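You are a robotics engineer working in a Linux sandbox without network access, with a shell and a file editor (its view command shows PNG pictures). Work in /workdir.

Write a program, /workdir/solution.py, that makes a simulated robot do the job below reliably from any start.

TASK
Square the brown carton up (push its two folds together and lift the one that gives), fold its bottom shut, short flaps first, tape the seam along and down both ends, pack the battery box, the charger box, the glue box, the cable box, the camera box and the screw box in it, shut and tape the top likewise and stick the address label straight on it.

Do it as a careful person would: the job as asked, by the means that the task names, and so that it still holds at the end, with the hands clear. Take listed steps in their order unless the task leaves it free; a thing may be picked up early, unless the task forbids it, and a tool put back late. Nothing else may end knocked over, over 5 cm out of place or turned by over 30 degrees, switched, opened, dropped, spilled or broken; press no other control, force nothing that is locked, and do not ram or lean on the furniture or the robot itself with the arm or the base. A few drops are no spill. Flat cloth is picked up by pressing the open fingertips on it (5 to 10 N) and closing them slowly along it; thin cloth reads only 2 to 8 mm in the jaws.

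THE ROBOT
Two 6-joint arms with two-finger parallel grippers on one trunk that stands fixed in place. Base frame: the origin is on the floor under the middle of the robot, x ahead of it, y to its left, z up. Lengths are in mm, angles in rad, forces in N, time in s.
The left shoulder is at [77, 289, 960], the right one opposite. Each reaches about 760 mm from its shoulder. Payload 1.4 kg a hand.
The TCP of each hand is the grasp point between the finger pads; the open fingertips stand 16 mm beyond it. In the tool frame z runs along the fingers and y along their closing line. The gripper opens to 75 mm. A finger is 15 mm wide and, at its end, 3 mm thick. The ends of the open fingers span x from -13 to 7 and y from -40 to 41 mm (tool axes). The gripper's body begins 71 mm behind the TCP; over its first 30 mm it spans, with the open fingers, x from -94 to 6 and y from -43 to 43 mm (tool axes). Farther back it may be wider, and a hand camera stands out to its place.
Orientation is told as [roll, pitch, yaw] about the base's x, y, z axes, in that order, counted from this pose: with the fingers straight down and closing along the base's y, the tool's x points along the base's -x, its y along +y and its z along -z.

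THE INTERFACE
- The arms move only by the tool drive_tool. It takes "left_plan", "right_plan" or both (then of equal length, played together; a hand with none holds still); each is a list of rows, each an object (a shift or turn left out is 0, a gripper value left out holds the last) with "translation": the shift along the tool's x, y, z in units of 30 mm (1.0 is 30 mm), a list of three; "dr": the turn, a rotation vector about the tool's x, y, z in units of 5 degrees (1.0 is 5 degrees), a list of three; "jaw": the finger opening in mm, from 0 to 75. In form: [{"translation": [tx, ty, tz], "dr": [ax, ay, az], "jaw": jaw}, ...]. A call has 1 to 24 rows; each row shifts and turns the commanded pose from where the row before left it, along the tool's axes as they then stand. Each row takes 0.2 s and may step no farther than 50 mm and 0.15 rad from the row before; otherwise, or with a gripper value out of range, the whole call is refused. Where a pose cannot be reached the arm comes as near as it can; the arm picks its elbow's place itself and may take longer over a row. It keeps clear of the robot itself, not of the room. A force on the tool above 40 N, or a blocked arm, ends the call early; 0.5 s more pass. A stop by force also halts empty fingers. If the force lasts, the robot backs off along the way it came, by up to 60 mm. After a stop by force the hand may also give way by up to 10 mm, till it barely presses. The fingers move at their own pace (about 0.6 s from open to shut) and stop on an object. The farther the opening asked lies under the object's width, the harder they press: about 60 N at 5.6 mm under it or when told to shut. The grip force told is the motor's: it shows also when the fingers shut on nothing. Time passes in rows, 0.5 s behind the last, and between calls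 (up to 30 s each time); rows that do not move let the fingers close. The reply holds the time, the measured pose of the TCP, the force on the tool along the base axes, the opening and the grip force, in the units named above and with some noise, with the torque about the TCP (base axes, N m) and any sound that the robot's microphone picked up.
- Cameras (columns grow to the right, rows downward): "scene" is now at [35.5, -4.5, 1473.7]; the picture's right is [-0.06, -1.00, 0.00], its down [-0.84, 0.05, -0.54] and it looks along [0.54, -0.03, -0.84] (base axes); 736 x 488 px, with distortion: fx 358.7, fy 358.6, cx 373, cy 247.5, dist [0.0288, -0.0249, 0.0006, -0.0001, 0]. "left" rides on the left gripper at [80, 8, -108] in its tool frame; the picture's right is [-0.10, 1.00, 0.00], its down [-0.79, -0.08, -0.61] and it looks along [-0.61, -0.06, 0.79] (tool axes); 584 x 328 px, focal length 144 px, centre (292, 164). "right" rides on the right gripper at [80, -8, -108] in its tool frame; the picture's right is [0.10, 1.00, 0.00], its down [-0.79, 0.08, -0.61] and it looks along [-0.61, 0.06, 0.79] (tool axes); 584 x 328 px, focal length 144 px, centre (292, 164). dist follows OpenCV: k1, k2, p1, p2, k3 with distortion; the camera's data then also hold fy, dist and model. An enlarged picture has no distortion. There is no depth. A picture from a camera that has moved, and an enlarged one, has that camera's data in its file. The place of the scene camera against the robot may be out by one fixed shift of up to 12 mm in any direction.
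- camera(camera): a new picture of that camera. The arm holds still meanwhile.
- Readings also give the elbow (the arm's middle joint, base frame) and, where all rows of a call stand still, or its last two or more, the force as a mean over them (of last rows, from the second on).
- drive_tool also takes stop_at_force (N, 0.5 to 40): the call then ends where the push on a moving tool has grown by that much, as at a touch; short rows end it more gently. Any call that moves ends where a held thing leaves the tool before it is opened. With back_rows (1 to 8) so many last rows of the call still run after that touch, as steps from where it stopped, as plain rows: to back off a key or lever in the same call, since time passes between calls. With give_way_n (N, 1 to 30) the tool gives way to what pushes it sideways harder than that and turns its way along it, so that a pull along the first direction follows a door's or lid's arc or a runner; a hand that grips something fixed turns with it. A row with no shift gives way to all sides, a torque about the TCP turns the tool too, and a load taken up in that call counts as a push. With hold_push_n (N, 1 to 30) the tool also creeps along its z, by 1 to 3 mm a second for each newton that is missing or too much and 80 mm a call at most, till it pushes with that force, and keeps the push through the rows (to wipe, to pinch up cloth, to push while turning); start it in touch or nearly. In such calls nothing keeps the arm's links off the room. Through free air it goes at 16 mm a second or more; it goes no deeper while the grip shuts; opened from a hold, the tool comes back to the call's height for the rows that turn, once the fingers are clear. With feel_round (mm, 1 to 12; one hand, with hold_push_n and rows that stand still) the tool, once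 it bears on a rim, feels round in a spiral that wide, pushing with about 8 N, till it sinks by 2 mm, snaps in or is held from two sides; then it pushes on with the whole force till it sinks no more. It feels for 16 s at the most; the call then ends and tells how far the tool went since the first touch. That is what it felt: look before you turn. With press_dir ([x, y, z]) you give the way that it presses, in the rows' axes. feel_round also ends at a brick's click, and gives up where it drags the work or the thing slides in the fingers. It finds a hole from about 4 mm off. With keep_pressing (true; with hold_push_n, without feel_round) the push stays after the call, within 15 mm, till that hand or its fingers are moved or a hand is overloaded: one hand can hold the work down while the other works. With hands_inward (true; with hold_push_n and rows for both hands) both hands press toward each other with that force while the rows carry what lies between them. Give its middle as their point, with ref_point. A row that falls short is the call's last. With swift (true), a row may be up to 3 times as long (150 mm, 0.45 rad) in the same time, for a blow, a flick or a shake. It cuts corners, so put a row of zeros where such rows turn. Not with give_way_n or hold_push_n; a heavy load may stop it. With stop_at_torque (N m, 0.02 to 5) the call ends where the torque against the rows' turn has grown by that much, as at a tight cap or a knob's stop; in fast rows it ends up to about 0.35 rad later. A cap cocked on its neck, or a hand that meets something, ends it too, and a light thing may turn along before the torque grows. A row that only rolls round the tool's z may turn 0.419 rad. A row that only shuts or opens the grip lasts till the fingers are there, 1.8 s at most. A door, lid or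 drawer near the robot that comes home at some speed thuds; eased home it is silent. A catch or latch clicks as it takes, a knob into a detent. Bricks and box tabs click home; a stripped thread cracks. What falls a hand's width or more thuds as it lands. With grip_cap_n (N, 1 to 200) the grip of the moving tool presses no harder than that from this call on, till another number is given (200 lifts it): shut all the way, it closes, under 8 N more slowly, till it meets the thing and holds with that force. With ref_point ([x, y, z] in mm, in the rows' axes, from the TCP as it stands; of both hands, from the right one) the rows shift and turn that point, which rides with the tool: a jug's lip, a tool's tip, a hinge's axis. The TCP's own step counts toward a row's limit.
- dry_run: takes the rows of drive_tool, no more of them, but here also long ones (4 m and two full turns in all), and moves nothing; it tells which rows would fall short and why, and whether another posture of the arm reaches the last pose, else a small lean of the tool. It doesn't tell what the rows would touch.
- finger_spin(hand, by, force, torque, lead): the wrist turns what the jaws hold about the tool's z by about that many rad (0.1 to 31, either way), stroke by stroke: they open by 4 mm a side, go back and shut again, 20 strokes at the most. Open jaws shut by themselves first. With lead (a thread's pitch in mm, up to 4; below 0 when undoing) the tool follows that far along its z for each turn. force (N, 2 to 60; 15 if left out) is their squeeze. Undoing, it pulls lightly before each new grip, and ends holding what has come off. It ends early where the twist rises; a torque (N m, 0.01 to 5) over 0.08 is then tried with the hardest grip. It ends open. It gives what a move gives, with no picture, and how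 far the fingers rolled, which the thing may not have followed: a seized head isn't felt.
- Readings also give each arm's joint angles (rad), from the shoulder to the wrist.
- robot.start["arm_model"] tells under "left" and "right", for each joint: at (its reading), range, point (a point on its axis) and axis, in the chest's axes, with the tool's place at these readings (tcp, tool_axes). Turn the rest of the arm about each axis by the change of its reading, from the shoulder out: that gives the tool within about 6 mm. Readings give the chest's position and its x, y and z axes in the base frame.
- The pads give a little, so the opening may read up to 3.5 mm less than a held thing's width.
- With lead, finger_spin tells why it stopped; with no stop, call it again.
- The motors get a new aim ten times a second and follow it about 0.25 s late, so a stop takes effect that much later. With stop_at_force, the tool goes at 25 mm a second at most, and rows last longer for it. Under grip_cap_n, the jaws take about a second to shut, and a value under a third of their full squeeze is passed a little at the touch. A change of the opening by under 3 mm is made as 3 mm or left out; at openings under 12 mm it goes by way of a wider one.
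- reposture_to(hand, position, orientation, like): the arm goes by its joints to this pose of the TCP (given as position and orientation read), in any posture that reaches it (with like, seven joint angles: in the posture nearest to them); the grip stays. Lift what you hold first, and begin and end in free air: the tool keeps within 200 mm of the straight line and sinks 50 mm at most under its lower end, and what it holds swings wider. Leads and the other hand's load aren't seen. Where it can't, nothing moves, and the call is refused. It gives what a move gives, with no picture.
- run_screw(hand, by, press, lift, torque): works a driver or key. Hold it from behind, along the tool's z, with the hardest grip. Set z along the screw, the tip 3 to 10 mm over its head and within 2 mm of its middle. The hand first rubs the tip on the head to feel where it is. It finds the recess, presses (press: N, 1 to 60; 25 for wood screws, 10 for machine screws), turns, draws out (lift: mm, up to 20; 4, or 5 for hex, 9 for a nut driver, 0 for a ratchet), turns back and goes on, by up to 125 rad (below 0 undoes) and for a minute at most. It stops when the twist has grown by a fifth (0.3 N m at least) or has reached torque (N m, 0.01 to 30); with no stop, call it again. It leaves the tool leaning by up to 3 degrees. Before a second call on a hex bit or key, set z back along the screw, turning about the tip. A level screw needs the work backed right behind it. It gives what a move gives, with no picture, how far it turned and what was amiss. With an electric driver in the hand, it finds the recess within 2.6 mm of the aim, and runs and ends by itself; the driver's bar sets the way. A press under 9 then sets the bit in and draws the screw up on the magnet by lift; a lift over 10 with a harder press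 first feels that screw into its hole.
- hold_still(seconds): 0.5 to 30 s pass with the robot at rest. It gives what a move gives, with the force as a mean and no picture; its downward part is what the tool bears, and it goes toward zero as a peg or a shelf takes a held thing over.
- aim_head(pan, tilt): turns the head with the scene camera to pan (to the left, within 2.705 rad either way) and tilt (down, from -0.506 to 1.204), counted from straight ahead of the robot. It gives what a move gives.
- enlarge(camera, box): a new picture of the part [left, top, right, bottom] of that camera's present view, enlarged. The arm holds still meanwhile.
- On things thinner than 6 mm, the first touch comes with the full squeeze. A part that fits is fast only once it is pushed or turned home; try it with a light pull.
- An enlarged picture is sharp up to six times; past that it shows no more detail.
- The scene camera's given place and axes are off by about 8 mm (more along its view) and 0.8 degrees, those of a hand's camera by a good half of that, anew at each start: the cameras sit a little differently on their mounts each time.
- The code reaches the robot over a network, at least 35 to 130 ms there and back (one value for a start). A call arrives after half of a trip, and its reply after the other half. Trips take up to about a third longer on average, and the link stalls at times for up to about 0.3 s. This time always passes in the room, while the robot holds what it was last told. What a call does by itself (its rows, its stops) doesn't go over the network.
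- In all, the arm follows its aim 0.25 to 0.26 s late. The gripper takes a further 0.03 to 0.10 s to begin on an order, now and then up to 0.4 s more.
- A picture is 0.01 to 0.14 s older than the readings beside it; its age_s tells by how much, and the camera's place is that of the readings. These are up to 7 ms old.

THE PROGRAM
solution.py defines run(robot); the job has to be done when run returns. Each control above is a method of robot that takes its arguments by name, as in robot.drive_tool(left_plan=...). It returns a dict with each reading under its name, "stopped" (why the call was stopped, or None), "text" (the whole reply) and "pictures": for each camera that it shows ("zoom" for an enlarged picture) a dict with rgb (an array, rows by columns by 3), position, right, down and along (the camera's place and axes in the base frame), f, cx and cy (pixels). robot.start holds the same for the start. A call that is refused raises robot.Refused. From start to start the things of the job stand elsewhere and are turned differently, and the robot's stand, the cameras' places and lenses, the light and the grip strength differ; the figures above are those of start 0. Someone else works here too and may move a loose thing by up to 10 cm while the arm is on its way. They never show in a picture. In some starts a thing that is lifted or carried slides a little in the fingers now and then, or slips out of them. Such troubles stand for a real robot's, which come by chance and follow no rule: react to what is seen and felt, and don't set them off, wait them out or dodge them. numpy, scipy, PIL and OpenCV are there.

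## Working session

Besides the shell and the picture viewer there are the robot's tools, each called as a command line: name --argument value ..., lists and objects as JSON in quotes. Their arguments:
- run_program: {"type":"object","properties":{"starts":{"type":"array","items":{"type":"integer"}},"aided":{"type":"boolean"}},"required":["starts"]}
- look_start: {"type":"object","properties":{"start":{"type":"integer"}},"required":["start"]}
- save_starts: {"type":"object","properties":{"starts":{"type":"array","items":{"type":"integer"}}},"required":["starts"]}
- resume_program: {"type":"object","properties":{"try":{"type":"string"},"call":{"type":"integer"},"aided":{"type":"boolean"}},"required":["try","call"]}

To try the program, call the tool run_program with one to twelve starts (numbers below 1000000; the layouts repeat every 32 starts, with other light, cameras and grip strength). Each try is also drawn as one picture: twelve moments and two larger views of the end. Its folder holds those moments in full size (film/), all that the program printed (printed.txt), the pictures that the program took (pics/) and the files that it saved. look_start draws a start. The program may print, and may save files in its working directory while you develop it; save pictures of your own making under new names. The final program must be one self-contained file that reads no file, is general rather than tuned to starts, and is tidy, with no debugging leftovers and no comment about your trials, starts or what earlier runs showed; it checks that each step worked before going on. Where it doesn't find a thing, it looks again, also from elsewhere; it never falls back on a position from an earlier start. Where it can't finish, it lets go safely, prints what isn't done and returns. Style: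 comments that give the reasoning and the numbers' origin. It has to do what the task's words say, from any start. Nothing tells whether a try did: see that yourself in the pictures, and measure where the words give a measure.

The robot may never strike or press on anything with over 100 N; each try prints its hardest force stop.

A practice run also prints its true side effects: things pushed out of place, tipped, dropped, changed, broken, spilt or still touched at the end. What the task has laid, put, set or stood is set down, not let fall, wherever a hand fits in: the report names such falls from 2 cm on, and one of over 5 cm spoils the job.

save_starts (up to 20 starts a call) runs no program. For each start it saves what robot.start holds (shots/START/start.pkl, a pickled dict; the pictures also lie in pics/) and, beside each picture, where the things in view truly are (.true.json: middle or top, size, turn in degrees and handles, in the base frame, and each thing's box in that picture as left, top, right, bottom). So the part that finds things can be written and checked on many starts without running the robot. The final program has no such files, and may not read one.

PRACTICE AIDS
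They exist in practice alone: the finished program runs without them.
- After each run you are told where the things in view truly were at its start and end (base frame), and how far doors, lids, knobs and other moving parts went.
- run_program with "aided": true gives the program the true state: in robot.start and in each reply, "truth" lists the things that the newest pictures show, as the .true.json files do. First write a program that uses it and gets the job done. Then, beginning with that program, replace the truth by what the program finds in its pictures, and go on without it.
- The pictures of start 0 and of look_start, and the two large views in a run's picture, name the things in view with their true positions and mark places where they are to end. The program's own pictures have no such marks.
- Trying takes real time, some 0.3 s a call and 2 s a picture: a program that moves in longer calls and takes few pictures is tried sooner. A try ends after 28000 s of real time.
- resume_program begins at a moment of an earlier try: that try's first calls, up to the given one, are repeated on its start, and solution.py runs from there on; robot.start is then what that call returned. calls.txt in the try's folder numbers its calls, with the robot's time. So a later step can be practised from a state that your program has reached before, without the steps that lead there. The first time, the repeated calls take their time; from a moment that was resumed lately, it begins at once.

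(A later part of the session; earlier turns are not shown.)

```bash
cd /workdir; cat src/scene.py src/plan.py
```

```text
# ---------------------------------------------------------------- what is where

# Here the arms are out of the scene camera's way.
REST = both(lambda hand: (vec(150, 540 * SIDE[hand], 1000), leaning(60 * SIDE[hand], 0, 0)))
# Pan and tilt of the head: the first shows the whole table, the others are for a second look.
HEAD = ((-0.15, 1.0), (0.2, 1.0), (-0.5, 0.95))
# Fingertip places and leanings from which the left hand looks at the table (mirrored for the right one).
# They turn every joint far enough to tell its zero from the others'.
SURVEY = (((330, 260, 900), (-20, 0, 0, 0)), ((400, 130, 880), (-30, 5, 0, -70)), ((400, 60, 900), (-35, 10, 0, 70)),
          ((430, -20, 900), (-45, 25, 25, 0)), ((350, 120, 900), (-30, 10, -35, 20)), ((450, 60, 930), (-40, 65, 0, 90)),
          ((280, 120, 900), (-45, -12, 0, -30)), ((400, 80, 900), (0, 20, -42, 0)))
# A thing counts as seen when this share of its outline lies on edges of the right colour.
SEEN = 0.5


class Scene:
    """What is known about the things on the table, and moves that keep clear of them."""

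    def __init__(self, robot, arms):
        self.robot, self.arms, self.grey = robot, arms, {}
        self.world = {key: np.zeros(len(spread)) for key, spread in ERRORS.items()}
        self.world.update({name: np.zeros(3) for name in ("gun", *BOXES)}, slip=np.zeros(6),
                          label=vec(0, 0, 0, LABEL_HEIGHT), carton=vec(0, 0, 0, 2, *[0] * 9))
        self.on_table, self.feeder, self.overview = set(), None, None

    def look(self, camera, box=None):
        if box is None:
            picture = self.robot.camera(camera=camera)["pictures"][camera]
        else:
            picture = self.robot.enlarge(camera=camera, box=box)["pictures"]["zoom"]
        view = View(picture, camera, self.arms.reply)
        # The cameras keep their exposure, so the table's grey is measured once.
        if camera not in self.grey:
            self.grey[camera] = view.table_grey(self.world)
        view.balance(self.grey[camera])
        if camera == "scene":
            view.hide(np.vstack([arm_balls(hand, self.arms.pose(hand), self.arms.width(hand)) for hand in HANDS]), self.world)
        return view

    def look_closer(self, *names):
        """An enlarged scene picture of these things, with 20 px to spare around them."""
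        self.overview.q = both(lambda hand: read_joints(self.arms.reply, hand))
        corners = np.vstack([points for name in names for _, points in self.overview.shape(name, self.world)])
        pixels, size = self.overview.pixels(corners, self.world), vec(*self.overview.light.shape[::-1])
        half = size / 2 * np.clip(((np.ptp(pixels, axis=0) + 40) / size).max(), 0.2, 1)
        middle = np.clip((pixels.min(0) + pixels.max(0)) / 2, half, size - half)
        return self.look("scene", [int(edge) for edge in (*(middle - half), *(middle + half))])

    def aim(self, pan, tilt):
        self.robot.aim_head(pan=pan, tilt=tilt)
        self.overview = self.look("scene")

    def locate(self, name, views, spread=(15, 15, 8), play=25):
        """Correct a thing's state from these views. False, with the state as it was, if it is not there."""
        before = self.world[name]
        if fit(self.world, views, [name], {name: spread}, (play, 10, 4)) > SEEN:
            return True
        self.world[name] = before
        return False

    def find(self, name, fresh=True):
        """Seek a flat thing on the whole table, if need be with the head turned elsewhere."""
        for aim in HEAD:
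            fresh = fresh or aim != HEAD[0]
            if fresh:
                self.aim(*aim)
            place, score = search(self.overview, self.world, name, (self.on_table | {"board"}) - {name})
            self.world[name] = np.r_[place, self.world[name][3:]]
            found = score > 0.3 and self.locate(name, [self.look_closer(name) if fresh else self.overview], (25, 25, 12), 40)
            if found:
                break
        if aim != HEAD[0]:
            self.aim(*HEAD[0])
        if not found:
            self.on_table.discard(name)
            raise Failed(f"the {name} is not in sight")
        self.on_table.add(name)

    def turn_right_way_round(self, view):
        """The flat carton's upper layer has a dark slot 170 mm from its left fold and 240 from its right one."""
        state = self.world["carton"]

        def darkness(y):
            line = [[local(state, x, y + across, TABLE + 13) for across in range(-9, 10)] for x in (-120, -100, -80, 80, 100, 120)]
            return -np.nanmean(np.min(lookup(view.light, view.pixels(np.array(line), self.world)), axis=1))

        if darkness(-HALF_LONG) > darkness(HALF_LONG - 2 * HALF_WIDE):
            self.world["carton"] = np.r_[local(state, 0, -2 * HALF_WIDE, 0)[:2], wrap(state[2] + 180), state[3:]]

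    def survey(self):
        """Find everything, then let both hands look at it: one fit of all the pictures gives the things' places
        together with the errors of the cameras and the arms."""
        world, marks = self.world, ["carton", *BOXES]
        self.rest()
        self.aim(*HEAD[0])
        world["table"] = find_table(self.overview, world)
        world["board"] = find_board(self.overview, world)
        for name in ("gun", "carton", "label", *BOXES):
            self.find(name, fresh=False)
        self.feeder = world["label"][:3]
        views = [self.look_closer("carton", "gun"), self.look_closer("label", *BOXES)]
        self.turn_right_way_round(views[0])
        for hand in HANDS:
            own, mirror = [], vec(SIDE[hand], 1, SIDE[hand], SIDE[hand])
            for (x, y, z), lean in SURVEY:
                self.go(hand, tip_at(vec(x, y if hand == "left" else -y - 80, z), leaning(*mirror * lean)))
                own.append(self.look(hand))
            self.rest(hand)
            fit(world, own, marks + ["fingers"], {key: ERRORS[key] for key in (hand, hand + " camera")}, (40, 20, 10))
            views += own
        if fit(world, views, marks + ["fingers"], {**ERRORS, **dict.fromkeys(marks, (30, 30, 10))}, (8, 5, 3)) < 0.6:
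            raise Failed("the cameras do not agree on where the things are")
        for hand in HANDS:
            self.arms.arm[hand].calibrate(world[hand])
        world["table"], world["board"] = find_table(self.overview, world), find_board(self.overview, world)
        if not (self.locate("gun", views[:1]) and self.locate("label", views[1:2])):
            raise Failed("the tape gun or the label is not where it was first seen")
        self.feeder = world["label"][:3]

    def fixtures(self):
        """The blocks that stay: the board, made thick, and the feeder with the label that juts from it."""
        if self.feeder is None:
            return []
        middle, K, half = cuboid(shape_of("board", *self.world["board"]), turn(Z, self.world["board"][2]) @ turn(Y, BOARD_LEAN))
        return [(middle + 40 * K[:, 0], K, half + 40 * X), (local(self.feeder, 14, 0, TABLE + 38), turn(Z, self.feeder[2]), vec(72, 60, 38))]

    def block_of(self, name, state=None):
        state = self.world[name] if state is None else state
        if name in BOXES:
            return (*on_table(state, TABLE + BOXES[name][2] / 2), vec(*BOXES[name]) / 2)
        if name == "gun":
            return (*on_table(state, GUN_HEIGHT), vec(155, 64, 29))
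        return cuboid(shape_of(name, *state), turn(Z, state[2]))

    def blocks(self, *but):
        return self.fixtures() + [self.block_of(name) for name in self.on_table - {"label", *but}]

    def room(self, hand, pose, blocks, push=(0, 0, 0), jaw=0.0, carried=None):
        """1 or more where a pose is well within reach and clear of the blocks, below 0 where it cannot be taken.
        The robot tests its stand against the command, which lies beyond the pose by the bend of the joints."""
        arm = self.arms.arm[hand]
        q = arm.joints(*pose)
        if slack(q) < 0:
            return slack(q) / 0.1
        q = q + arm.bend(q, vec(*push))
        return min(slack(q) / 0.1, gap(arm_balls(hand, pose_for(hand, q), jaw), STAND) / 12,
                   gap(arm_balls(hand, pose, jaw, arm.carried if carried is None else carried), blocks) / 12)

    def go(self, hand, pose, jaw=None, but=()):
        """A free move: straight in the joints if that is clear, else raised, else drawn in toward the shoulder."""
        arms, arm = self.arms, self.arms.arm[hand]
        start, end, drawn_in = arm.q, arm.joints(*pose), arm.joints(*REST[hand])
        if slack(end) < 0:
            raise Failed(f"the {hand} hand cannot reach {np.round(pose[0])}")
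        other = HANDS[hand == "left"]
        other_arm = arm_balls(other, arms.goal(other), arms.width(other), arms.arm[other].carried)
        blocks, width = self.blocks(*but) + STAND + [TABLE_TOP], max(arms.width(hand), jaw or 0)
        pace = 0.6 if len(arm.carried) else 1.0

        def raised(q, by):
            return np.clip(q + vec(0, -by, 0, by, 0, 0), np.minimum(q, LOW + 0.05), np.maximum(q, HIGH - 0.05))

        def rating(route):
            path = [arm.goal] + arms.arc(hand, route, 0.6)
            gaps = np.array([min(gap(balls, blocks), gap_between(balls, other_arm) - 20)
                             for balls in (arm_balls(hand, step, width, arm.carried) for step in path)])
            # 20 mm are wanted, except near an end that has less itself.
            steps = np.arange(len(path))
            return 1.2 + (gaps - np.minimum(20, np.minimum(gaps[0] + 4 * steps, gaps[-1] + 4 * steps[::-1]))).min() / 10

        routes = [[start, end]] + [[start, raised(start, a), raised(end, b), end]
                                   for a, b in ((0, 0.15), (0.15, 0), (0.15, 0.15), (0, 0.3), (0.3, 0), (0.3, 0.3), (0.5, 0.5))]
        routes += [[start, raised(start, a), np.r_[start[0], drawn_in[1:]], np.r_[end[0], drawn_in[1:]], raised(end, a), end] for a in (0.2, 0.4)]
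        route, mark = best_of(routes, rating)
        if mark < -1.5:
            raise Failed(f"the {hand} hand has no clear way to {np.round(pose[0])}")
        arm.trim[:] = 0
        arms.play({hand: arms.arc(hand, route, pace)}, jaw=None if jaw is None else {hand: jaw}, push={hand: np.zeros(3)})

    def rest(self, *hands):
        for hand in hands or HANDS:
            if apart(self.arms.goal(hand), REST[hand])[0] > 30 or self.arms.width(hand) > 5:
                self.go(hand, REST[hand], jaw=0)

    def see_carton(self, *others):
        """Look at the standing carton. If it is not as expected, seek it at the middle of the brown patch, turned
        either way, and also in the other given states."""
        state = self.world["carton"]
        spread = (15, 15, 8, 6, *np.where(state[4:12] == 90, 3, 12))
        if self.locate("carton", [self.look_closer("carton")], spread):
            return
        self.aim(*HEAD[0])
        brown = patches(from_above(self.overview, self.world, self.overview.likeliest("card"), TABLE + 90) > 0.5, 150 ** 2)
        found = []
        for guess, turned in itertools.product((state, *others) if brown else (), range(-45, 46, 15)):
            trial = {**self.world, "carton": np.r_[brown[0].mean(0), guess[2] + turned, guess[3:]]}
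            found.append((fit(trial, [self.overview], ["carton"], {"carton": (50, 50, 12, 25, *spread[4:])}, (60, 25, 10, 4)), trial["carton"]))
        self.world["carton"] = max(found, key=lambda pair: pair[0], default=(0, state))[1]
        if not self.locate("carton", [self.look_closer("carton")], spread):
            self.world["carton"] = state
            raise Failed("the carton is not in sight as it should be")

    def sees_tape(self, top):
        """Whether the card is redder in the middle than beside it, all along the seam and down the end wall that
        faces the camera. The tape's ratio of red to green is 8 to 23 % above the card's."""
        view, place = self.look_closer("carton"), self.world["carton"]
        redness = np.log((view.rgb[..., 0] + 1) / (view.rgb[..., 1] + 1))
        stations = [(along, top) for along in range(-100, 101, 25)] + [(HALF_LONG + CARD, top - down) for down in (15, 30)]

        def at(*asides):
            points = np.array([[local(place, aside, *station) for aside in asides] for station in stations])
            return lookup(redness, view.pixels(points, self.world)).mean(1)

        self.dbg = at(-11, -7, 7, 11) - at(-60, -45, 45, 60)
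        return bool(np.all(at(-11, -7, 7, 11) > at(-60, -45, 45, 60) + 0.04))


# ---------------------------------------------------------------- where to work

LEDGE_PUSH, PIN_PUSH = vec(2, 0, -10), vec(0, -3, -13)


class Plan:
    """The work places. Each is the one nearest to a handy spot at which all the poses of its step are in reach and
    clear of the fixtures. keep_out is the space that the steps need, as balls; loose things must leave it."""

    def __init__(self, scene):
        self.scene, self.near = scene, scene.world["table"][0][0]
        self.fixtures, self.keep_out = scene.fixtures(), np.zeros((0, 4))
        flat, handy = scene.world["carton"][:3], vec(np.clip(self.near + 110, 400, 430), -50, 0)
        xs, ys = range(340, 461, 15), range(-5, -171, -15)
        self.tipping = self.choose(places_near(handy, xs, ys, [0]), self.tipping_needs)
        # Both arms reach a seam only when it runs slantwise, from far right to near left.
        self.taping = self.choose(places_near(vec(430, -105, 44), range(400, 451, 10), range(-75, -136, -10), (41, 44, 47)), self.taping_needs)
        self.packing = self.choose([self.tipping] + places_near(self.tipping, xs, ys, [0]), self.packing_needs)
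        self.keep_out_when_square = self.keep_out
        options = places_near(flat, range(425, 561, 15), range(-60, -261, -20), (-8, 0, 8, 16))
        self.squaring = self.choose([flat] + options if abs(flat[2]) < 20 else options, self.squaring_needs)
        self.drag_route(flat)

    def choose(self, places, needs):
        """needs gives what the carton covers, a first rating and the poses, each with its push and its load."""
        best = -math.inf

        def rating(place):
            nonlocal best
            covered, mark, poses = needs(place)
            mark = min(mark, gap(covered, self.fixtures) / 12)
            for hand, pose, push, carried in poses if mark > best else ():
                mark = min(mark, self.scene.room(hand, pose, self.fixtures, push, carried=carried))
                if mark <= best:
                    break
            best = max(best, mark)
            return mark

        place, _ = best_of(places, rating)
        covered, _, poses = needs(place)
        self.keep_out = np.vstack([self.keep_out, covered, *(arm_balls(hand, pose, 0, carried) for hand, pose, _, carried in poses)])
        self.keep_out = self.keep_out[self.keep_out[:, 2] - self.keep_out[:, 3] < TABLE + 75]
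        return place

    def support(self, place, least):
        """The rating of a place that must be at least so far from the table's near edge."""
        return (place[0] - self.near - least) / 15

    def pokes(self, way, blocks):
        """For each hand the lean with which it can follow these stops, and the worse of the two ratings."""
        tips = way[-1][2] > 0
        leans = [(forward, inward) for inward in (42, 36, 50, 58) for forward in ((70, 64, 76, 58) if tips else (40, 55, 65, 25, 10))]

        def rating(hand, lean):
            mark = math.inf
            for stop, off in ((way[0], 40), (way[-1], 40), (way[0], 0), (way[len(way) // 2], 0), (way[-1], 0)):
                push = turn(Z, stop[1]) @ Y * -SIDE[hand] * (0 if off else 10)
                mark = min(mark, self.scene.room(hand, poke_pose(hand, stop, lean, off), blocks, push))
                if mark < -1:
                    break
            return mark

        found = both(lambda hand: best_of(leans, functools.partial(rating, hand)))
        return both(lambda hand: found[hand][0]), min(mark for _, mark in found.values())

    def poking(self, way):
        leans, _ = self.pokes(way, self.fixtures)
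        for hand, stop, off in itertools.product(HANDS, (way[0], way[-1]), (0, 40)):
            yield hand, poke_pose(hand, stop, leans[hand], off), turn(Z, stop[1]) @ Y * -SIDE[hand] * (0 if off else 10), EMPTY

    @staticmethod
    def folding(place, top):
        for hand in HANDS:
            for angle, off in ((0, 18), (90, 3)):
                for pose_of in (short_flap_pose, long_flap_pose):
                    yield hand, shifted(pose_of(hand, place, top, angle, off), (0 if angle else 35) * Z), (0, 0, 0), EMPTY

    def squaring_needs(self, place):
        def poses():
            yield "left", ledge_pose(place, -150, TABLE), (0, 0, -3), EMPTY
            yield "left", ledge_pose(place, -129, TABLE + CARD), LEDGE_PUSH, EMPTY
            for angle in (0, 30, 148):
                yield "right", lifting_pose(place, angle), (0, 0, 0), EMPTY
            yield "right", shifted(lifting_pose(place, 0), -20 * Y), (0, 0, 0), EMPTY
            yield from self.poking(moving_way(place, self.tipping, 0))
        return flat_footprint(place, HALF_LONG + 70), self.support(place, 150), poses()

    def tipping_needs(self, place):
        def poses():
            yield from self.folding(place, TOP[1])
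            for tipped in (0, 1):
                yield from self.poking(tipping_way(place, place, tipped))
        return footprint(place, (-148, 148), (-126, 126)), self.support(place, 50), poses()

    def taping_needs(self, place):
        """The roller pushes the carton along by up to 25 mm, so the last wall may stand at 160."""
        held = gun_in_hand(np.zeros(6))
        leaving = ((160, 10, -55), (160, -54, -58), (205, -58, -25), (205, 55, -25))

        def poses():
            for tipped, top in TOP.items():
                for along, up, pitch in ((-165, -55, 25), (-130, 12, 25), *leaving):
                    yield "right", taping_pose(place, held, along, top + up, pitch), (0, 0, 0), gun_balls(held)
                for pose_of in (straddle_pose, pin_pose):
                    yield "left", pose_of(place, top, 0), turn(Z, place[2]) @ PIN_PUSH, EMPTY
                yield "left", pin_pose(place, top, 30), (0, 0, 0), EMPTY
                yield from self.poking(moving_way(self.tipping, place, tipped))

        # The robot keeps its arms 25 mm farther apart than their balls need; the gun may come 10 mm into them.
        pinning, between = arm_balls("left", pin_pose(place, TOP[1], 0), 0), math.inf
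        for pose in (taping_pose(place, held, along, TOP[1] + up, pitch) for along, up, pitch in leaving):
            between = min(between, gap_between(pinning, arm_balls("right", pose, 22)) - 25, gap_between(pinning, gun_balls(compose(pose, held))) + 10)
        covered = np.vstack([footprint((*place[:2], yaw), (-92, 92), (-126, 150)) for yaw in (0, place[2] / 2, place[2])])
        return covered, min(self.support(place, 65), between / 12), poses()

    def packing_needs(self, place):
        def poses():
            yield from self.folding(place, TOP[3])
            yield "left", entry_pose(place, 24), (0, 0, 0), EMPTY
            for name in BOXES:
                yield "left", packing_pose(place, name, grasps_for(name, upright=True)[0]), (0, 0, 0), EMPTY
        return footprint(place, (-92, 92), (-126, 126)), self.support(place, 40), poses()

    def label_grasp(self, place):
        """The roll and lean with which the left hand gets at the label past the shut carton, and their rating."""
        label, carton = self.scene.world["label"], (*on_table(place, MIDDLE[3]), vec(HALF_WIDE, HALF_LONG, HALF_HIGH) + CARD)
        return best_of([(roll, lean) for lean in (55, 65, 45, 75) for roll in (90, -90)], lambda grasp: min(
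            *(self.scene.room("left", label_pose(label, along, LABEL_HEIGHT, *grasp), [carton], jaw=26) for along in (-95, LABEL_GRIP)),
            *(self.scene.room("left", label_pose(label_spot(place), along, TOP[3] + up, grasp[0]), []) for along, up in ((-11, 110), (-85, 8)))))

    def labelling_needs(self, place):
        def poses():
            yield "right", dab_pose(label_spot(place), -42, 22), (0, 0, -4), EMPTY
            yield "right", dab_pose(label_spot(place), 42, 22, 40), (0, 0, 0), EMPTY
            yield from self.poking(moving_way(self.taping, place, 3))
        return footprint(place, (-92, 92), (-126, 126)), min(self.support(place, 65), self.label_grasp(place)[1]), poses()

    def drag_route(self, start):
        """Where the flat carton is dragged to: straight to the squaring place, or by way of one other."""
        end, blocks = self.squaring, self.fixtures + STAND
        if distance(start, end) < 1:
            return []
        least = min(10, *(gap(flat_footprint(place), blocks) for place in (start, end)))

        def swept(stops):
            return [flat_between(a, b, t) for a, b in zip([start] + stops, stops) for t in np.linspace(0, 1, 2 + int(distance(a, b) / 30))]

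        def rating(stops):
            return min(min(1.3 + (gap(flat_footprint(place), blocks) - least) / 10, (local(place, 0, -HALF_WIDE, 0)[0] - self.near - 80) / 15)
                       for place in swept(stops))

        halfway = flat_between(start, end, 0.5)
        detours = places_near(halfway, halfway[0] + np.arange(-90, 31, 30), halfway[1] + np.arange(-120, 61, 30), (start[2], halfway[2], end[2]))
        stops, _ = best_of([[end]] + [[via, end] for via in detours], rating)
        self.keep_out = np.vstack([self.keep_out, *map(flat_footprint, swept(stops))])
        return stops

    def grasp_room(self, name, state, grasp, blocks):
        """The rating of a grasp on a thing at this place, with the fingers open, and of the pose above it."""
        hand, pose = hand_for(name), compose(frame_of(name, state), grasp)
        jaw = width_in(name, grasp) + 14
        mark = self.scene.room(hand, pose, blocks, jaw=jaw, carried=EMPTY)
        return mark if mark < -1 else min(mark, self.scene.room(hand, shifted(pose, 55 * Z), blocks, jaw=jaw, carried=EMPTY))

    def out_of_the_way(self, name, state):
        """The rating of a place for a box or the gun: below 0 in the way of the work, 0.3 or more outside it, the
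        more the better it can be taken upright when its turn comes."""
        mark = gap(self.keep_out, [self.scene.block_of(name, state)]) / 8
        if mark < 0.3:
            return mark - 0.3
        standing = (*on_table(self.packing, TABLE + 95), vec(HALF_WIDE + 8, HALF_LONG + 8, 95))
        blocks = self.scene.blocks(name, "carton") + [standing]
        return np.clip(0.5 + best_of(grasps_for(name, upright=True), lambda grasp: self.grasp_room(name, state, grasp, blocks))[1], 0.3, mark)

    def parking(self, name, grasp):
        """The best place for a thing that will be held with this grasp, and its rating."""
        (near, right), (_, left) = self.scene.world["table"]
        state, others = self.scene.world[name], self.scene.blocks(name)
        if name == "gun":
            options = places_near(state, np.arange(near + 60, 690, 30), np.arange(max(right + 110, -760), -330, 30), range(-10, 101, 15))
        else:
            # Filling up from the near left corner leaves the most room for the rest.
            corner = vec(near, min(left, 480), 0)
            options = places_near(corner, np.arange(near + 35, 560, 15), np.arange(corner[1] - 30, 0, -15), [0])
            options = [option + (0, 0, yaw) for option in options for yaw in (0, 180, -90, 90, -45, 135)]

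        def rating(option):
            middle, K, half = self.scene.block_of(name, option)
            extent = np.abs(K) @ half
            mark = 1.0 if name == "gun" else min(option[0] - extent[0] - near, left - option[1] - extent[1]) / 8
            if mark >= 0:
                mark = min(mark, (gap(footprint(option, (-half[0], half[0]), (-half[1], half[1])), others) - 12) / 10)
            if mark >= 0:
                mark = min(mark, self.grasp_room(name, option, grasp, others))
            return mark - 100 if mark < 0 else min(mark, self.out_of_the_way(name, option))

        return best_of(options, rating)
```

```bash
cd /workdir; cat src/dbg.py tmp/x_a.py; grep -n '' runs/068_start0/log.txt | sed -n '/fold the long top/,$p' | cut -c1-260 | head -70
```

```text
# ======== development logging (never part of the final file)
import copy, pickle, time, traceback
np.set_printoptions(precision=1, suppress=True, linewidth=250)
LOGF = open('log.txt', 'w'); REC = {'views': {}, 'fits': [], 'states': []}; TRUTH = {}; NOW = {'n': 0, 't': 0, 'depth': 0}
def log(*a):
    print(f"[{NOW['n']:3d} {NOW['t']:4.0f}]" + ' ' * NOW['depth'], *a, file=LOGF, flush=True)
class Spy:
    def __init__(s, robot): s._r = robot; s.start = robot.start; s.Refused = robot.Refused
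    def __getattr__(s, name):
        f = getattr(s._r, name)
        def g(**k):
            r = f(**k); NOW['n'] += 1; NOW['t'] = r.get('t', NOW['t'])
            for t in r.get('truth', []): TRUTH[t['name'].replace('brown carton ', '')] = dict(t, n=NOW['n'])
            return r
        return g
def true_of(name):
    if name == 'carton':
        s = ''
        if 'inside' in TRUTH: s += f"inside {TRUTH['inside'].get('top')} {TRUTH['inside'].get('yaw')} "
        for k, t in TRUTH.items():
            if 'now' in t and t['n'] == NOW['n'] and k != 'back wall': s += ''.join(w[0] for w in k.replace(' flap', '').split()) + f"={t['now']:.0f} "
        return s
    t = TRUTH.get({'gun': 'red tape gun', 'slip': 'red tape gun', 'label': 'address label'}.get(name, name + ' box'))
    return t and f"{t.get('centre')} {t.get('yaw')} tilt {t.get('tilt')} @{t['n']}"
_look = Scene.look
def look(self, camera, box=None):
    v = _look(self, camera, box); v.n = NOW['n']
    REC['views'][v.n] = {k: x for k, x in vars(v).items() if k not in ('rgb', 'light', 'tint', 'matches')}; REC['grey'] = self.grey
    return v
Scene.look = look
_fit = fit
def fit(world, views, names, free, plays):
    before = copy.deepcopy(world); t0 = time.process_time(); share = _fit(world, views, names, free, plays)
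    REC['fits'].append((NOW['n'], before, [v.n for v in views], names, free, plays, share, copy.deepcopy(world)))
    if len(names) == 1: log(f'FIT {names[0]} {share:.2f}', [v.n for v in views], world[names[0]], '| true', true_of(names[0]))
    else: log(f'FIT {share:.2f} cpu {time.process_time() - t0:.1f}', {k: world[k] for k in free if k in ERRORS})
    return share
WATCH = []
def true_roller(arms):
    g = TRUTH['red tape gun']; p, R = arms.pose('right'); c = np.array(g['centre']); d = unit(c - g['handles'][0]); z = -R[:, 2]; z = unit(z - d * (z @ d))
    gx = from_rotvec(-z * math.atan2(18, 93.5)) @ d
    return c + 141.5 * gx - 50.5 * np.cross(z, gx), gx
def watch_carton(arms): return '| ' + true_of('carton')
def watch_roller(arms):
    t = TRUTH['inside']; K = turn(Z, wrap(t['yaw'], 180) + 90); p, gx = true_roller(arms); g = K.T @ gx
    return f"| roller {np.round(K.T @ (p - t['top'])).astype(int)} g{math.degrees(math.atan2(g[1], -g[2])):.0f} skew{math.degrees(g[0]):.0f} in {t['top']} {t['yaw']}"
_send = Arms.send
def send(self, commands, jaw, options):
    try: _send(self, commands, jaw, options)
    finally:
        r = self.reply
        log(f'm{len(commands) - 1}', *(f"{h[0]}:{np.round(self.spot(h)).astype(int)} lag{np.round(self.lag(h)).astype(int)} P{np.round(self.arm[h].push).astype(int)} w{self.width(h):.0f}" for h in commands[0]),
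            r['stopped'] or '', *(v for k, v in r.items() if 'sound' in k or 'heard' in k or 'reach' in k), *(w(self) for w in WATCH))
Arms.send = send
def traced(name, f):
    def g(self, *a, **k):
        log('>', name, *(x for x in a if isinstance(x, (str, int)) or (isinstance(x, np.ndarray) and x.size < 5))); NOW['depth'] += 1
        try: return f(self, *a, **k)
        except Exception as e:
            log('EXC', name, repr(e)); raise
        finally: NOW['depth'] -= 1
    return g
for _n in ('look_round make_room take put park slide_flat hold_ledge square_once carry fold_short_flaps crease_long_flaps see_gun_in_hand shut_long_flaps lay_tape tape pack '
           'take_label stick_label return_gun back_off').split():
    if hasattr(Job, _n): setattr(Job, _n, traced(_n, getattr(Job, _n)))
STOP_AFTER = None
_attempt = Job.attempt
def attempt(self, name, step):
    log('=====', name)
    REC['states'].append((NOW['n'], name, pickle.dumps((self.world, {h: vars(a) for h, a in self.arms.arm.items()}, self.scene.on_table, self.scene.feeder, self.scene.grey,
                                                        self.held, self.packed, self.gun_home, self.plan and {k: v for k, v in vars(self.plan).items() if k != 'scene'}))))
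    try: ok = _attempt(self, name, step)
    except Exception:
        log(traceback.format_exc()); print(traceback.format_exc()[-700:]); ok = False
    if name == 'look round' and ok:
        REC['world'] = copy.deepcopy(self.world); p = self.plan
        log('PLAN', p.tipping, p.taping, p.packing, p.squaring, 'table', self.world['table'].ravel(), 'board', self.world['board'])
        for k in ('carton', 'gun', 'label', *BOXES): log(k, self.world[k][:3], true_of(k))
    pickle.dump(REC, open('rec.pkl', 'wb'))
    return ok and name != STOP_AFTER
Job.attempt = attempt
OLD = None
_steps = Job.steps
def steps(self):
    s = _steps(self)
    if not OLD: return s
    import base64
    world, arm, self.scene.on_table, self.scene.feeder, self.scene.grey, self.held, self.packed, self.gun_home, plan = pickle.loads(base64.b64decode(OLD[2]))
    self.world.update(world); self.plan = Plan.__new__(Plan); vars(self.plan).update(plan, scene=self.scene)
    for h in HANDS:
        vars(self.arms.arm[h]).update(arm[h]); log(h, 'off', apart(self.arms.pose(h), self.arms.goal(h)))
    self.scene.aim(*HEAD[0])
    return s[[name for name, _ in s].index(OLD[1]):]
Job.steps = steps
_run = run
def run(robot):
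    _run(Spy(robot))
_sg=Job.see_gun_in_hand
def see_gun_in_hand(self):
    r=_sg(self);self.scene.look('scene');WATCH[:]=[watch_roller];return r
Job.see_gun_in_hand=see_gun_in_hand
_put=Job.put
def put(self,*a):
    WATCH[:]=[];_put(self,*a)
Job.put=put
_tp=Scene.sees_tape
def sees_tape(self,top):
    r=_tp(self,top);log('TAPE',r,np.round(self.dbg*100));return r
Scene.sees_tape=sees_tape
_fs=Job.fold
def fold(self,*a):
    _fs(self,*a);log('FOLDED',true_of('carton'))
Job.fold=fold
732:[665 1169] ===== fold the long top flaps
733:[665 1169] > crease_long_flaps
734:[666 1169]  FIT carton 0.99 [666] [385.5 -34.3  -0.2  89.   90.   50.1  87.6  92.8  86.9   1.1  86.5   1.1   3. ] | true inside [387.0, -29.0, 748.0] -90.0 
735:[667 1175]  m24 l:[286  13 973] lag[ -7 -47 -23] P[0 0 0] w0 
736:[668 1176]  m3 l:[276 -31 942] lag[ 2 -3  8] P[0 0 0] w0 
737:[669 1181]  m23 r:[490 -45 957] lag[ 3  0 -7] P[0 0 0] w0 
738:[670 1181]  FIT carton 0.99 [670] [385.5 -34.   -0.2  89.   90.   50.1  87.6  92.8  86.9   1.1  86.5   1.1   3. ] | true inside [387.0, -29.0, 748.0] -90.0 bb=90 lw=89 lt=93 ft=0 bt=1 rt=79 rw=89 
739:[671 1183]  m3 l:[279 -34 913] lag[-1  0  2] P[0 0 0] w0 r:[490 -41 922] lag[ 3 -3 -8] P[0 0 0] w0 
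740:[672 1184]  m1 r:[489 -41 915] lag[ 4 -4 -1] P[0 0 0] w0 
741:[673 1184]  m1 r:[491 -43 915] lag[ 2 -1  0] P[0 0 0] w0 
742:[674 1186]  m3 l:[300 -32 914] lag[-6 -2  1] P[2 0 0] w0 r:[477 -43 919] lag[ 1 -2 -3] P[-2  0  0] w0 
743:[675 1187]  m4 l:[308 -31 912] lag[ 3 -3  2] P[ 5  0 -1] w0 r:[459 -45 914] lag[1 1 0] P[-5  0 -1] w0 
744:[676 1188]  m4 l:[315 -33 912] lag[15 -1 -3] P[ 5  0 -3] w0 r:[461 -53 912] lag[-19   9  -4] P[-4  0 -2] w0 
745:[677 1190]  m2 l:[315 -33 911] lag[14 -1 -3] P[ 7  0 -4] w0 r:[458 -54 910] lag[-17  10  -2] P[-8  0 -4] w0 
746:[678 1191]  m4 l:[303 -38 913] lag[0 0 0] P[0 0 0] w0 r:[479 -56 922] lag[0 0 0] P[0 0 0] w0 stopped in row 4 (right hand): the arm was blocked (hand on something outside); the commanded pose is now the measured one
747:[678 1191]  EXC crease_long_flaps Failed('a move was cut short (stopped in row 4 (right hand): the arm was blocked (hand on something outside); the commanded pose is now the measured one)')
748:[678 1191] > back_off
749:[679 1193]  m3 l:[306 -38 913] lag[-3  0  0] P[0 0 0] w0 r:[478 -57 922] lag[1 1 0] P[0 0 0] w0 
750:[680 1194]  m6 l:[312  -9 964] lag[-8 -2  6] P[0 0 0] w0 
751:[681 1196]  m6 r:[451 -82 964] lag[14  2 14] P[0 0 0] w0 
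752:[681 1196] > crease_long_flaps
753:[682 1202]  m24 l:[146 538 982] lag[6 4 2] P[0 0 0] w0 
754:[683 1207]  m24 r:[ 167 -548 1004] lag[0 0 0] P[0 0 0] w0  row 24 (row 24: joint 4 at its end (1 is at the shoulder); short by 19.0 mm and 0.105 rad)
755:[683 1207]  EXC crease_long_flaps Failed("a move was cut short ({'right': 'row 24 (row 24: joint 4 at its end (1 is at the shoulder); short by 19.0 mm and 0.105 rad)'})")
756:[683 1207] > back_off
757:[684 1208]  m3 l:[144 539 983] lag[0 0 0] P[0 0 0] w0 r:[ 166 -549 1004] lag[0 0 0] P[0 0 0] w0  row 1 (row 1: joint 4 at its end (1 is at the shoulder); short by 19.0 mm and 0.087 rad)
758:[684 1208]  EXC back_off Failed("a move was cut short ({'right': 'row 1 (row 1: joint 4 at its end (1 is at the shoulder); short by 19.0 mm and 0.087 rad)'})")
759:[684 1208] > crease_long_flaps
760:[685 1208]  FIT carton 0.99 [685] [379.6 -43.6  -9.9  89.1  90.   49.1  87.6  92.8  83.7   1.2  86.    7.8   3. ] | true inside [394.0, -38.0, 748.0] -95.0 
761:[685 1208]  > carry
762:[686 1212]   m18 l:[423 127 816] lag[-15 -10  -5] P[0 0 0] w0 
763:[687 1216]   m16 r:[ 323 -215  805] lag[0 0 0] P[0 0 0] w0  row 16 (row 16: the arm would meet the robot's body; short by 6.0 mm and 0.017 rad)
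764:[687 1216]   EXC carry Failed('a move was cut short ({\'right\': "row 16 (row 16: the arm would meet the robot\'s body; short by 6.0 mm and 0.017 rad)"})')
765:[687 1216]  EXC crease_long_flaps Failed('a move was cut short ({\'right\': "row 16 (row 16: the arm would meet the robot\'s body; short by 6.0 mm and 0.017 rad)"})')
766:[687 1216] > back_off
767:[688 1217]  m3 l:[426 131 815] lag[0 0 0] P[0 0 0] w0 r:[ 323 -215  805] lag[0 0 0] P[0 0 0] w0  row 1 (row 1: the arm would meet the robot's body; short by 30.0 mm and 0.122 rad)
768:[688 1217]  EXC back_off Failed('a move was cut short ({\'right\': "row 1 (row 1: the arm would meet the robot\'s body; short by 30.0 mm and 0.122 rad)"})')
769:[688 1217] ===== put the tape gun back
770:[688 1217] > return_gun
771:[688 1217]  > take gun
772:[689 1219]   m19 r:[ 322 -215  805] lag[0 0 0] P[0 0 0] w45  row 1 (row 1: the arm would meet the robot's body; short by 29.0 mm and 0.105 rad)
773:[689 1219]   EXC take Failed('a move was cut short ({\'right\': "row 1 (row 1: the arm would meet the robot\'s body; short by 29.0 mm and 0.105 rad)"})')
774:[689 1219]  EXC return_gun Failed('a move was cut short ({\'right\': "row 1 (row 1: the arm would meet the robot\'s body; short by 29.0 mm and 0.105 rad)"})')
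775:[689 1219] > back_off
776:[690 1220]  m3 l:[434 138 815] lag[0 0 0] P[0 0 0] w0 r:[ 322 -215  805] lag[0 0 0] P[0 0 0] w45  row 1 (row 1: the arm would meet the robot's body; short by 31.0 mm and 0.105 rad)
777:[690 1220]  EXC back_off Failed('a move was cut short ({\'right\': "row 1 (row 1: the arm would meet the robot\'s body; short by 31.0 mm and 0.105 rad)"})')
778:[690 1220] > return_gun
779:[690 1220]  > take gun
780:[691 1221]   m19 r:[ 322 -215  805] lag[0 0 0] P[0 0 0] w45  row 1 (row 1: the arm would meet the robot's body; short by 29.0 mm and 0.105 rad)
781:[691 1221]   EXC take Failed('a move was cut short ({\'right\': "row 1 (row 1: the arm would meet the robot\'s body; short by 29.0 mm and 0.105 rad)"})')
782:[691 1221]  EXC return_gun Failed('a move was cut short ({\'right\': "row 1 (row 1: the arm would meet the robot\'s body; short by 29.0 mm and 0.105 rad)"})')
783:[691 1221] > back_off
784:[692 1222]  m3 l:[444 147 816] lag[0 0 0] P[0 0 0] w0 r:[ 322 -215  805] lag[0 0 0] P[0 0 0] w45  row 1 (row 1: the arm would meet the robot's body; short by 29.0 mm and 0.105 rad)
785:[692 1222]  EXC back_off Failed('a move was cut short ({\'right\': "row 1 (row 1: the arm would meet the robot\'s body; short by 29.0 mm and 0.105 rad)"})')
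786:[692 1222] > return_gun
787:[692 1222]  > take gun
788:[693 1223]   m19 r:[ 322 -215  805] lag[0 0 0] P[0 0 0] w45  row 1 (row 1: the arm would meet the robot's body; short by 30.0 mm and 0.105 rad)
789:[693 1223]   EXC take Failed('a move was cut short ({\'right\': "row 1 (row 1: the arm would meet the robot\'s body; short by 30.0 mm and 0.105 rad)"})')
790:[693 1223]  EXC return_gun Failed('a move was cut short ({\'right\': "row 1 (row 1: the arm would meet the robot\'s body; short by 30.0 mm and 0.105 rad)"})')
791:[693 1223] > back_off
792:[694 1224]  m3 l:[452 153 819] lag[0 0 0] P[0 0 0] w0 r:[ 322 -215  805] lag[0 0 0] P[0 0 0] w45  row 1 (row 1: the arm would meet the robot's body; short by 28.0 mm and 0.105 rad)
793:[694 1224]  EXC back_off Failed('a move was cut short ({\'right\': "row 1 (row 1: the arm would meet the robot\'s body; short by 28.0 mm and 0.105 rad)"})')
794:[694 1224] ===== clear the hands
795:[695 1228] m18 l:[146 539 985] lag[ 6  3 -1] P[0 0 0] w0 
796:[696 1229] m15 r:[ 321 -214  805] lag[0 0 0] P[0 0 0] w0  row 1 (row 1: the arm would meet the robot's body; short by 18.0 mm and 0.087 rad)
797:[696 1229] > back_off
798:[697 1230]  m3 l:[144 540 985] lag[0 0 0] P[0 0 0] w0 r:[ 321 -214  805] lag[0 0 0] P[0 0 0] w0  row 1 (row 1: the arm would meet the robot's body; short by 28.0 mm and 0.105 rad)
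799:[697 1230]  EXC back_off Failed('a move was cut short ({\'right\': "row 1 (row 1: the arm would meet the robot\'s body; short by 28.0 mm and 0.105 rad)"})')
800:[698 1231] m15 r:[ 321 -214  805] lag[0 0 0] P[0 0 0] w0  row 1 (row 1: the arm would meet the robot's body; short by 18.0 mm and 0.087 rad)
801:[698 1231] > back_off
```

```bash
cd /workdir; grep -n '' runs/068_start0/log.txt | sed -n '/fold the long bottom/,/tape the bottom/p' | cut -c1-260 | head -70; ls runs/068_start0/pics | tail -30; ls runs/068_start0/film; sed -n '670,680p' runs/068_start0/calls.txt | cut -c1-400
```

```text
295:[262  470] ===== fold the long bottom flaps
296:[262  470] > crease_long_flaps
297:[263  470]  FIT carton 1.00 [263] [382.7 -39.2  -1.4  91.2  86.    1.5  84.4  -1.   -0.7   0.3   0.6   0.2   1. ] | true inside [383.0, -34.0, 921.0] -91.0 
298:[264  476]  m24 l:[ 272   19 1055] lag[  1 -56 -22] P[0 0 0] w0 
299:[265  477]  m3 l:[ 271  -37 1031] lag[2 0 2] P[0 0 0] w0 
300:[266  482]  m24 r:[ 490  -49 1031] lag[ 2 -3  2] P[0 0 0] w0 
301:[267  482]  FIT carton 0.97 [267] [382.7 -39.1  -1.4  91.2  86.    1.5  84.4  -1.   -0.7   0.3   0.6   0.2   1. ] | true inside [383.0, -34.0, 921.0] -91.0 lb=90 fb=-0 bb=0 lw=91 rw=91 rb=89 
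302:[268  484]  m3 l:[272 -37 997] lag[1 1 1] P[0 0 0] w0 r:[491 -48 997] lag[ 1 -4  1] P[0 0 0] w0 
303:[269  485]  m1 r:[492 -50 997] lag[ 1 -2  1] P[0 0 0] w0 
304:[270  486]  m3 l:[293 -35 997] lag[-5 -2  1] P[2 0 0] w0 r:[ 474  -52 1000] lag[ 4  1 -1] P[-2  0  0] w0 
305:[271  487]  m4 l:[310 -35 995] lag[-3 -3  3] P[ 5  0 -1] w0 r:[454 -54 996] lag[4 3 2] P[-5  0 -1] w0 
306:[272  489]  m4 l:[318 -35 992] lag[ 8 -2  0] P[ 4  0 -2] w0 r:[447 -55 993] lag[-7  4 -1] P[-4  0 -2] w0 
307:[273  490]  m4 l:[338 -38 981] lag[ 4 -1  2] P[ 4  0 -4] w0 r:[433 -53 986] lag[-9  3 -4] P[-4  0 -4] w0 
308:[274  491]  m2 l:[338 -37 980] lag[ 4 -1  2] P[ 4  0 -4] w0 r:[426 -54 981] lag[-3  4  1] P[-5  0 -5] w0 
309:[275  492]  m4 l:[351 -35 959] lag[ 1 -3  8] P[ 3  0 -5] w0 r:[407 -52 957] lag[ 6  2 10] P[-4  0 -6] w0 
310:[276  494]  m4 l:[349 -38 946] lag[9 0 3] P[ 1  0 -5] w0 r:[408 -54 945] lag[-1  5  5] P[-1  0 -5] w0 
311:[277  495]  m2 l:[354 -42 934] lag[ 3  4 -2] P[ 0  0 -5] w0 r:[418 -52 935] lag[-11   2  -3] P[ 0  0 -4] w0 
312:[277  495]  FOLDED inside [382.0, -39.0, 921.0] -95.0 lb=90 fb=90 bb=86 lw=92 rw=92 rb=90 
313:[278  496]  m2 l:[354 -43 933] lag[ 4  4 -1] P[ 0  0 -9] w0 r:[416 -53 929] lag[-9  3  3] P[ 0  0 -9] w0 
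314:[280  505]  m2 l:[358 -45 938] lag[ 0  7 -6] P[0 0 0] w0 r:[420 -50 934] lag[-13   0  -2] P[0 0 0] w0 
315:[281  509]  m21 l:[ 320  112 1024] lag[1 0 3] P[0 0 0] w0 r:[ 446 -200 1027] lag[-2 -1  0] P[0 0 0] w0 
316:[282  515]  m24 l:[154 543 982] lag[-2  0  2] P[0 0 0] w0 
317:[283  520]  m23 r:[ 154 -541  985] lag[-3 -1 -1] P[0 0 0] w0 
318:[284  520]  FIT carton 0.99 [284] [378.1 -44.5  -5.6  92.   84.9  53.1  83.6  53.6  -0.    0.3   1.7   1.1   1. ] | true inside [380.0, -39.0, 921.0] -95.0 
319:[284  520] ===== tape the bottom
652_left.json
652_left.png
655_zoom.json
655_zoom.png
658_left.json
658_left.png
669_zoom.json
669_zoom.png
676_left.json
676_left.png
679_zoom.json
679_zoom.png
681_left.json
681_left.png
689_zoom.json
689_zoom.png
697_left.json
697_left.png
700_zoom.json
700_zoom.png
703_zoom.json
703_zoom.png
720_zoom.json
720_zoom.png
721_zoom.json
721_zoom.png
726_zoom.json
726_zoom.png
741_zoom.json
741_zoom.png
00_0s.png
01_39s.png
02_95s.png
03_134s.png
04_192s.png
05_307s.png
06_431s.png
07_667s.png
08_750s.png
09_877s.png
10_1057s.png
11_1233s.png
670 1181.5 s enlarge
671 1182.8 s drive_tool
672 1183.5 s drive_tool
673 1184.3 s drive_tool
674 1185.5 s drive_tool
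675 1187.1 s drive_tool
676 1188.5 s drive_tool
677 1189.5 s drive_tool
678 1191.4 s drive_tool
679 1192.6 s drive_tool
680 1194.4 s drive_tool
```

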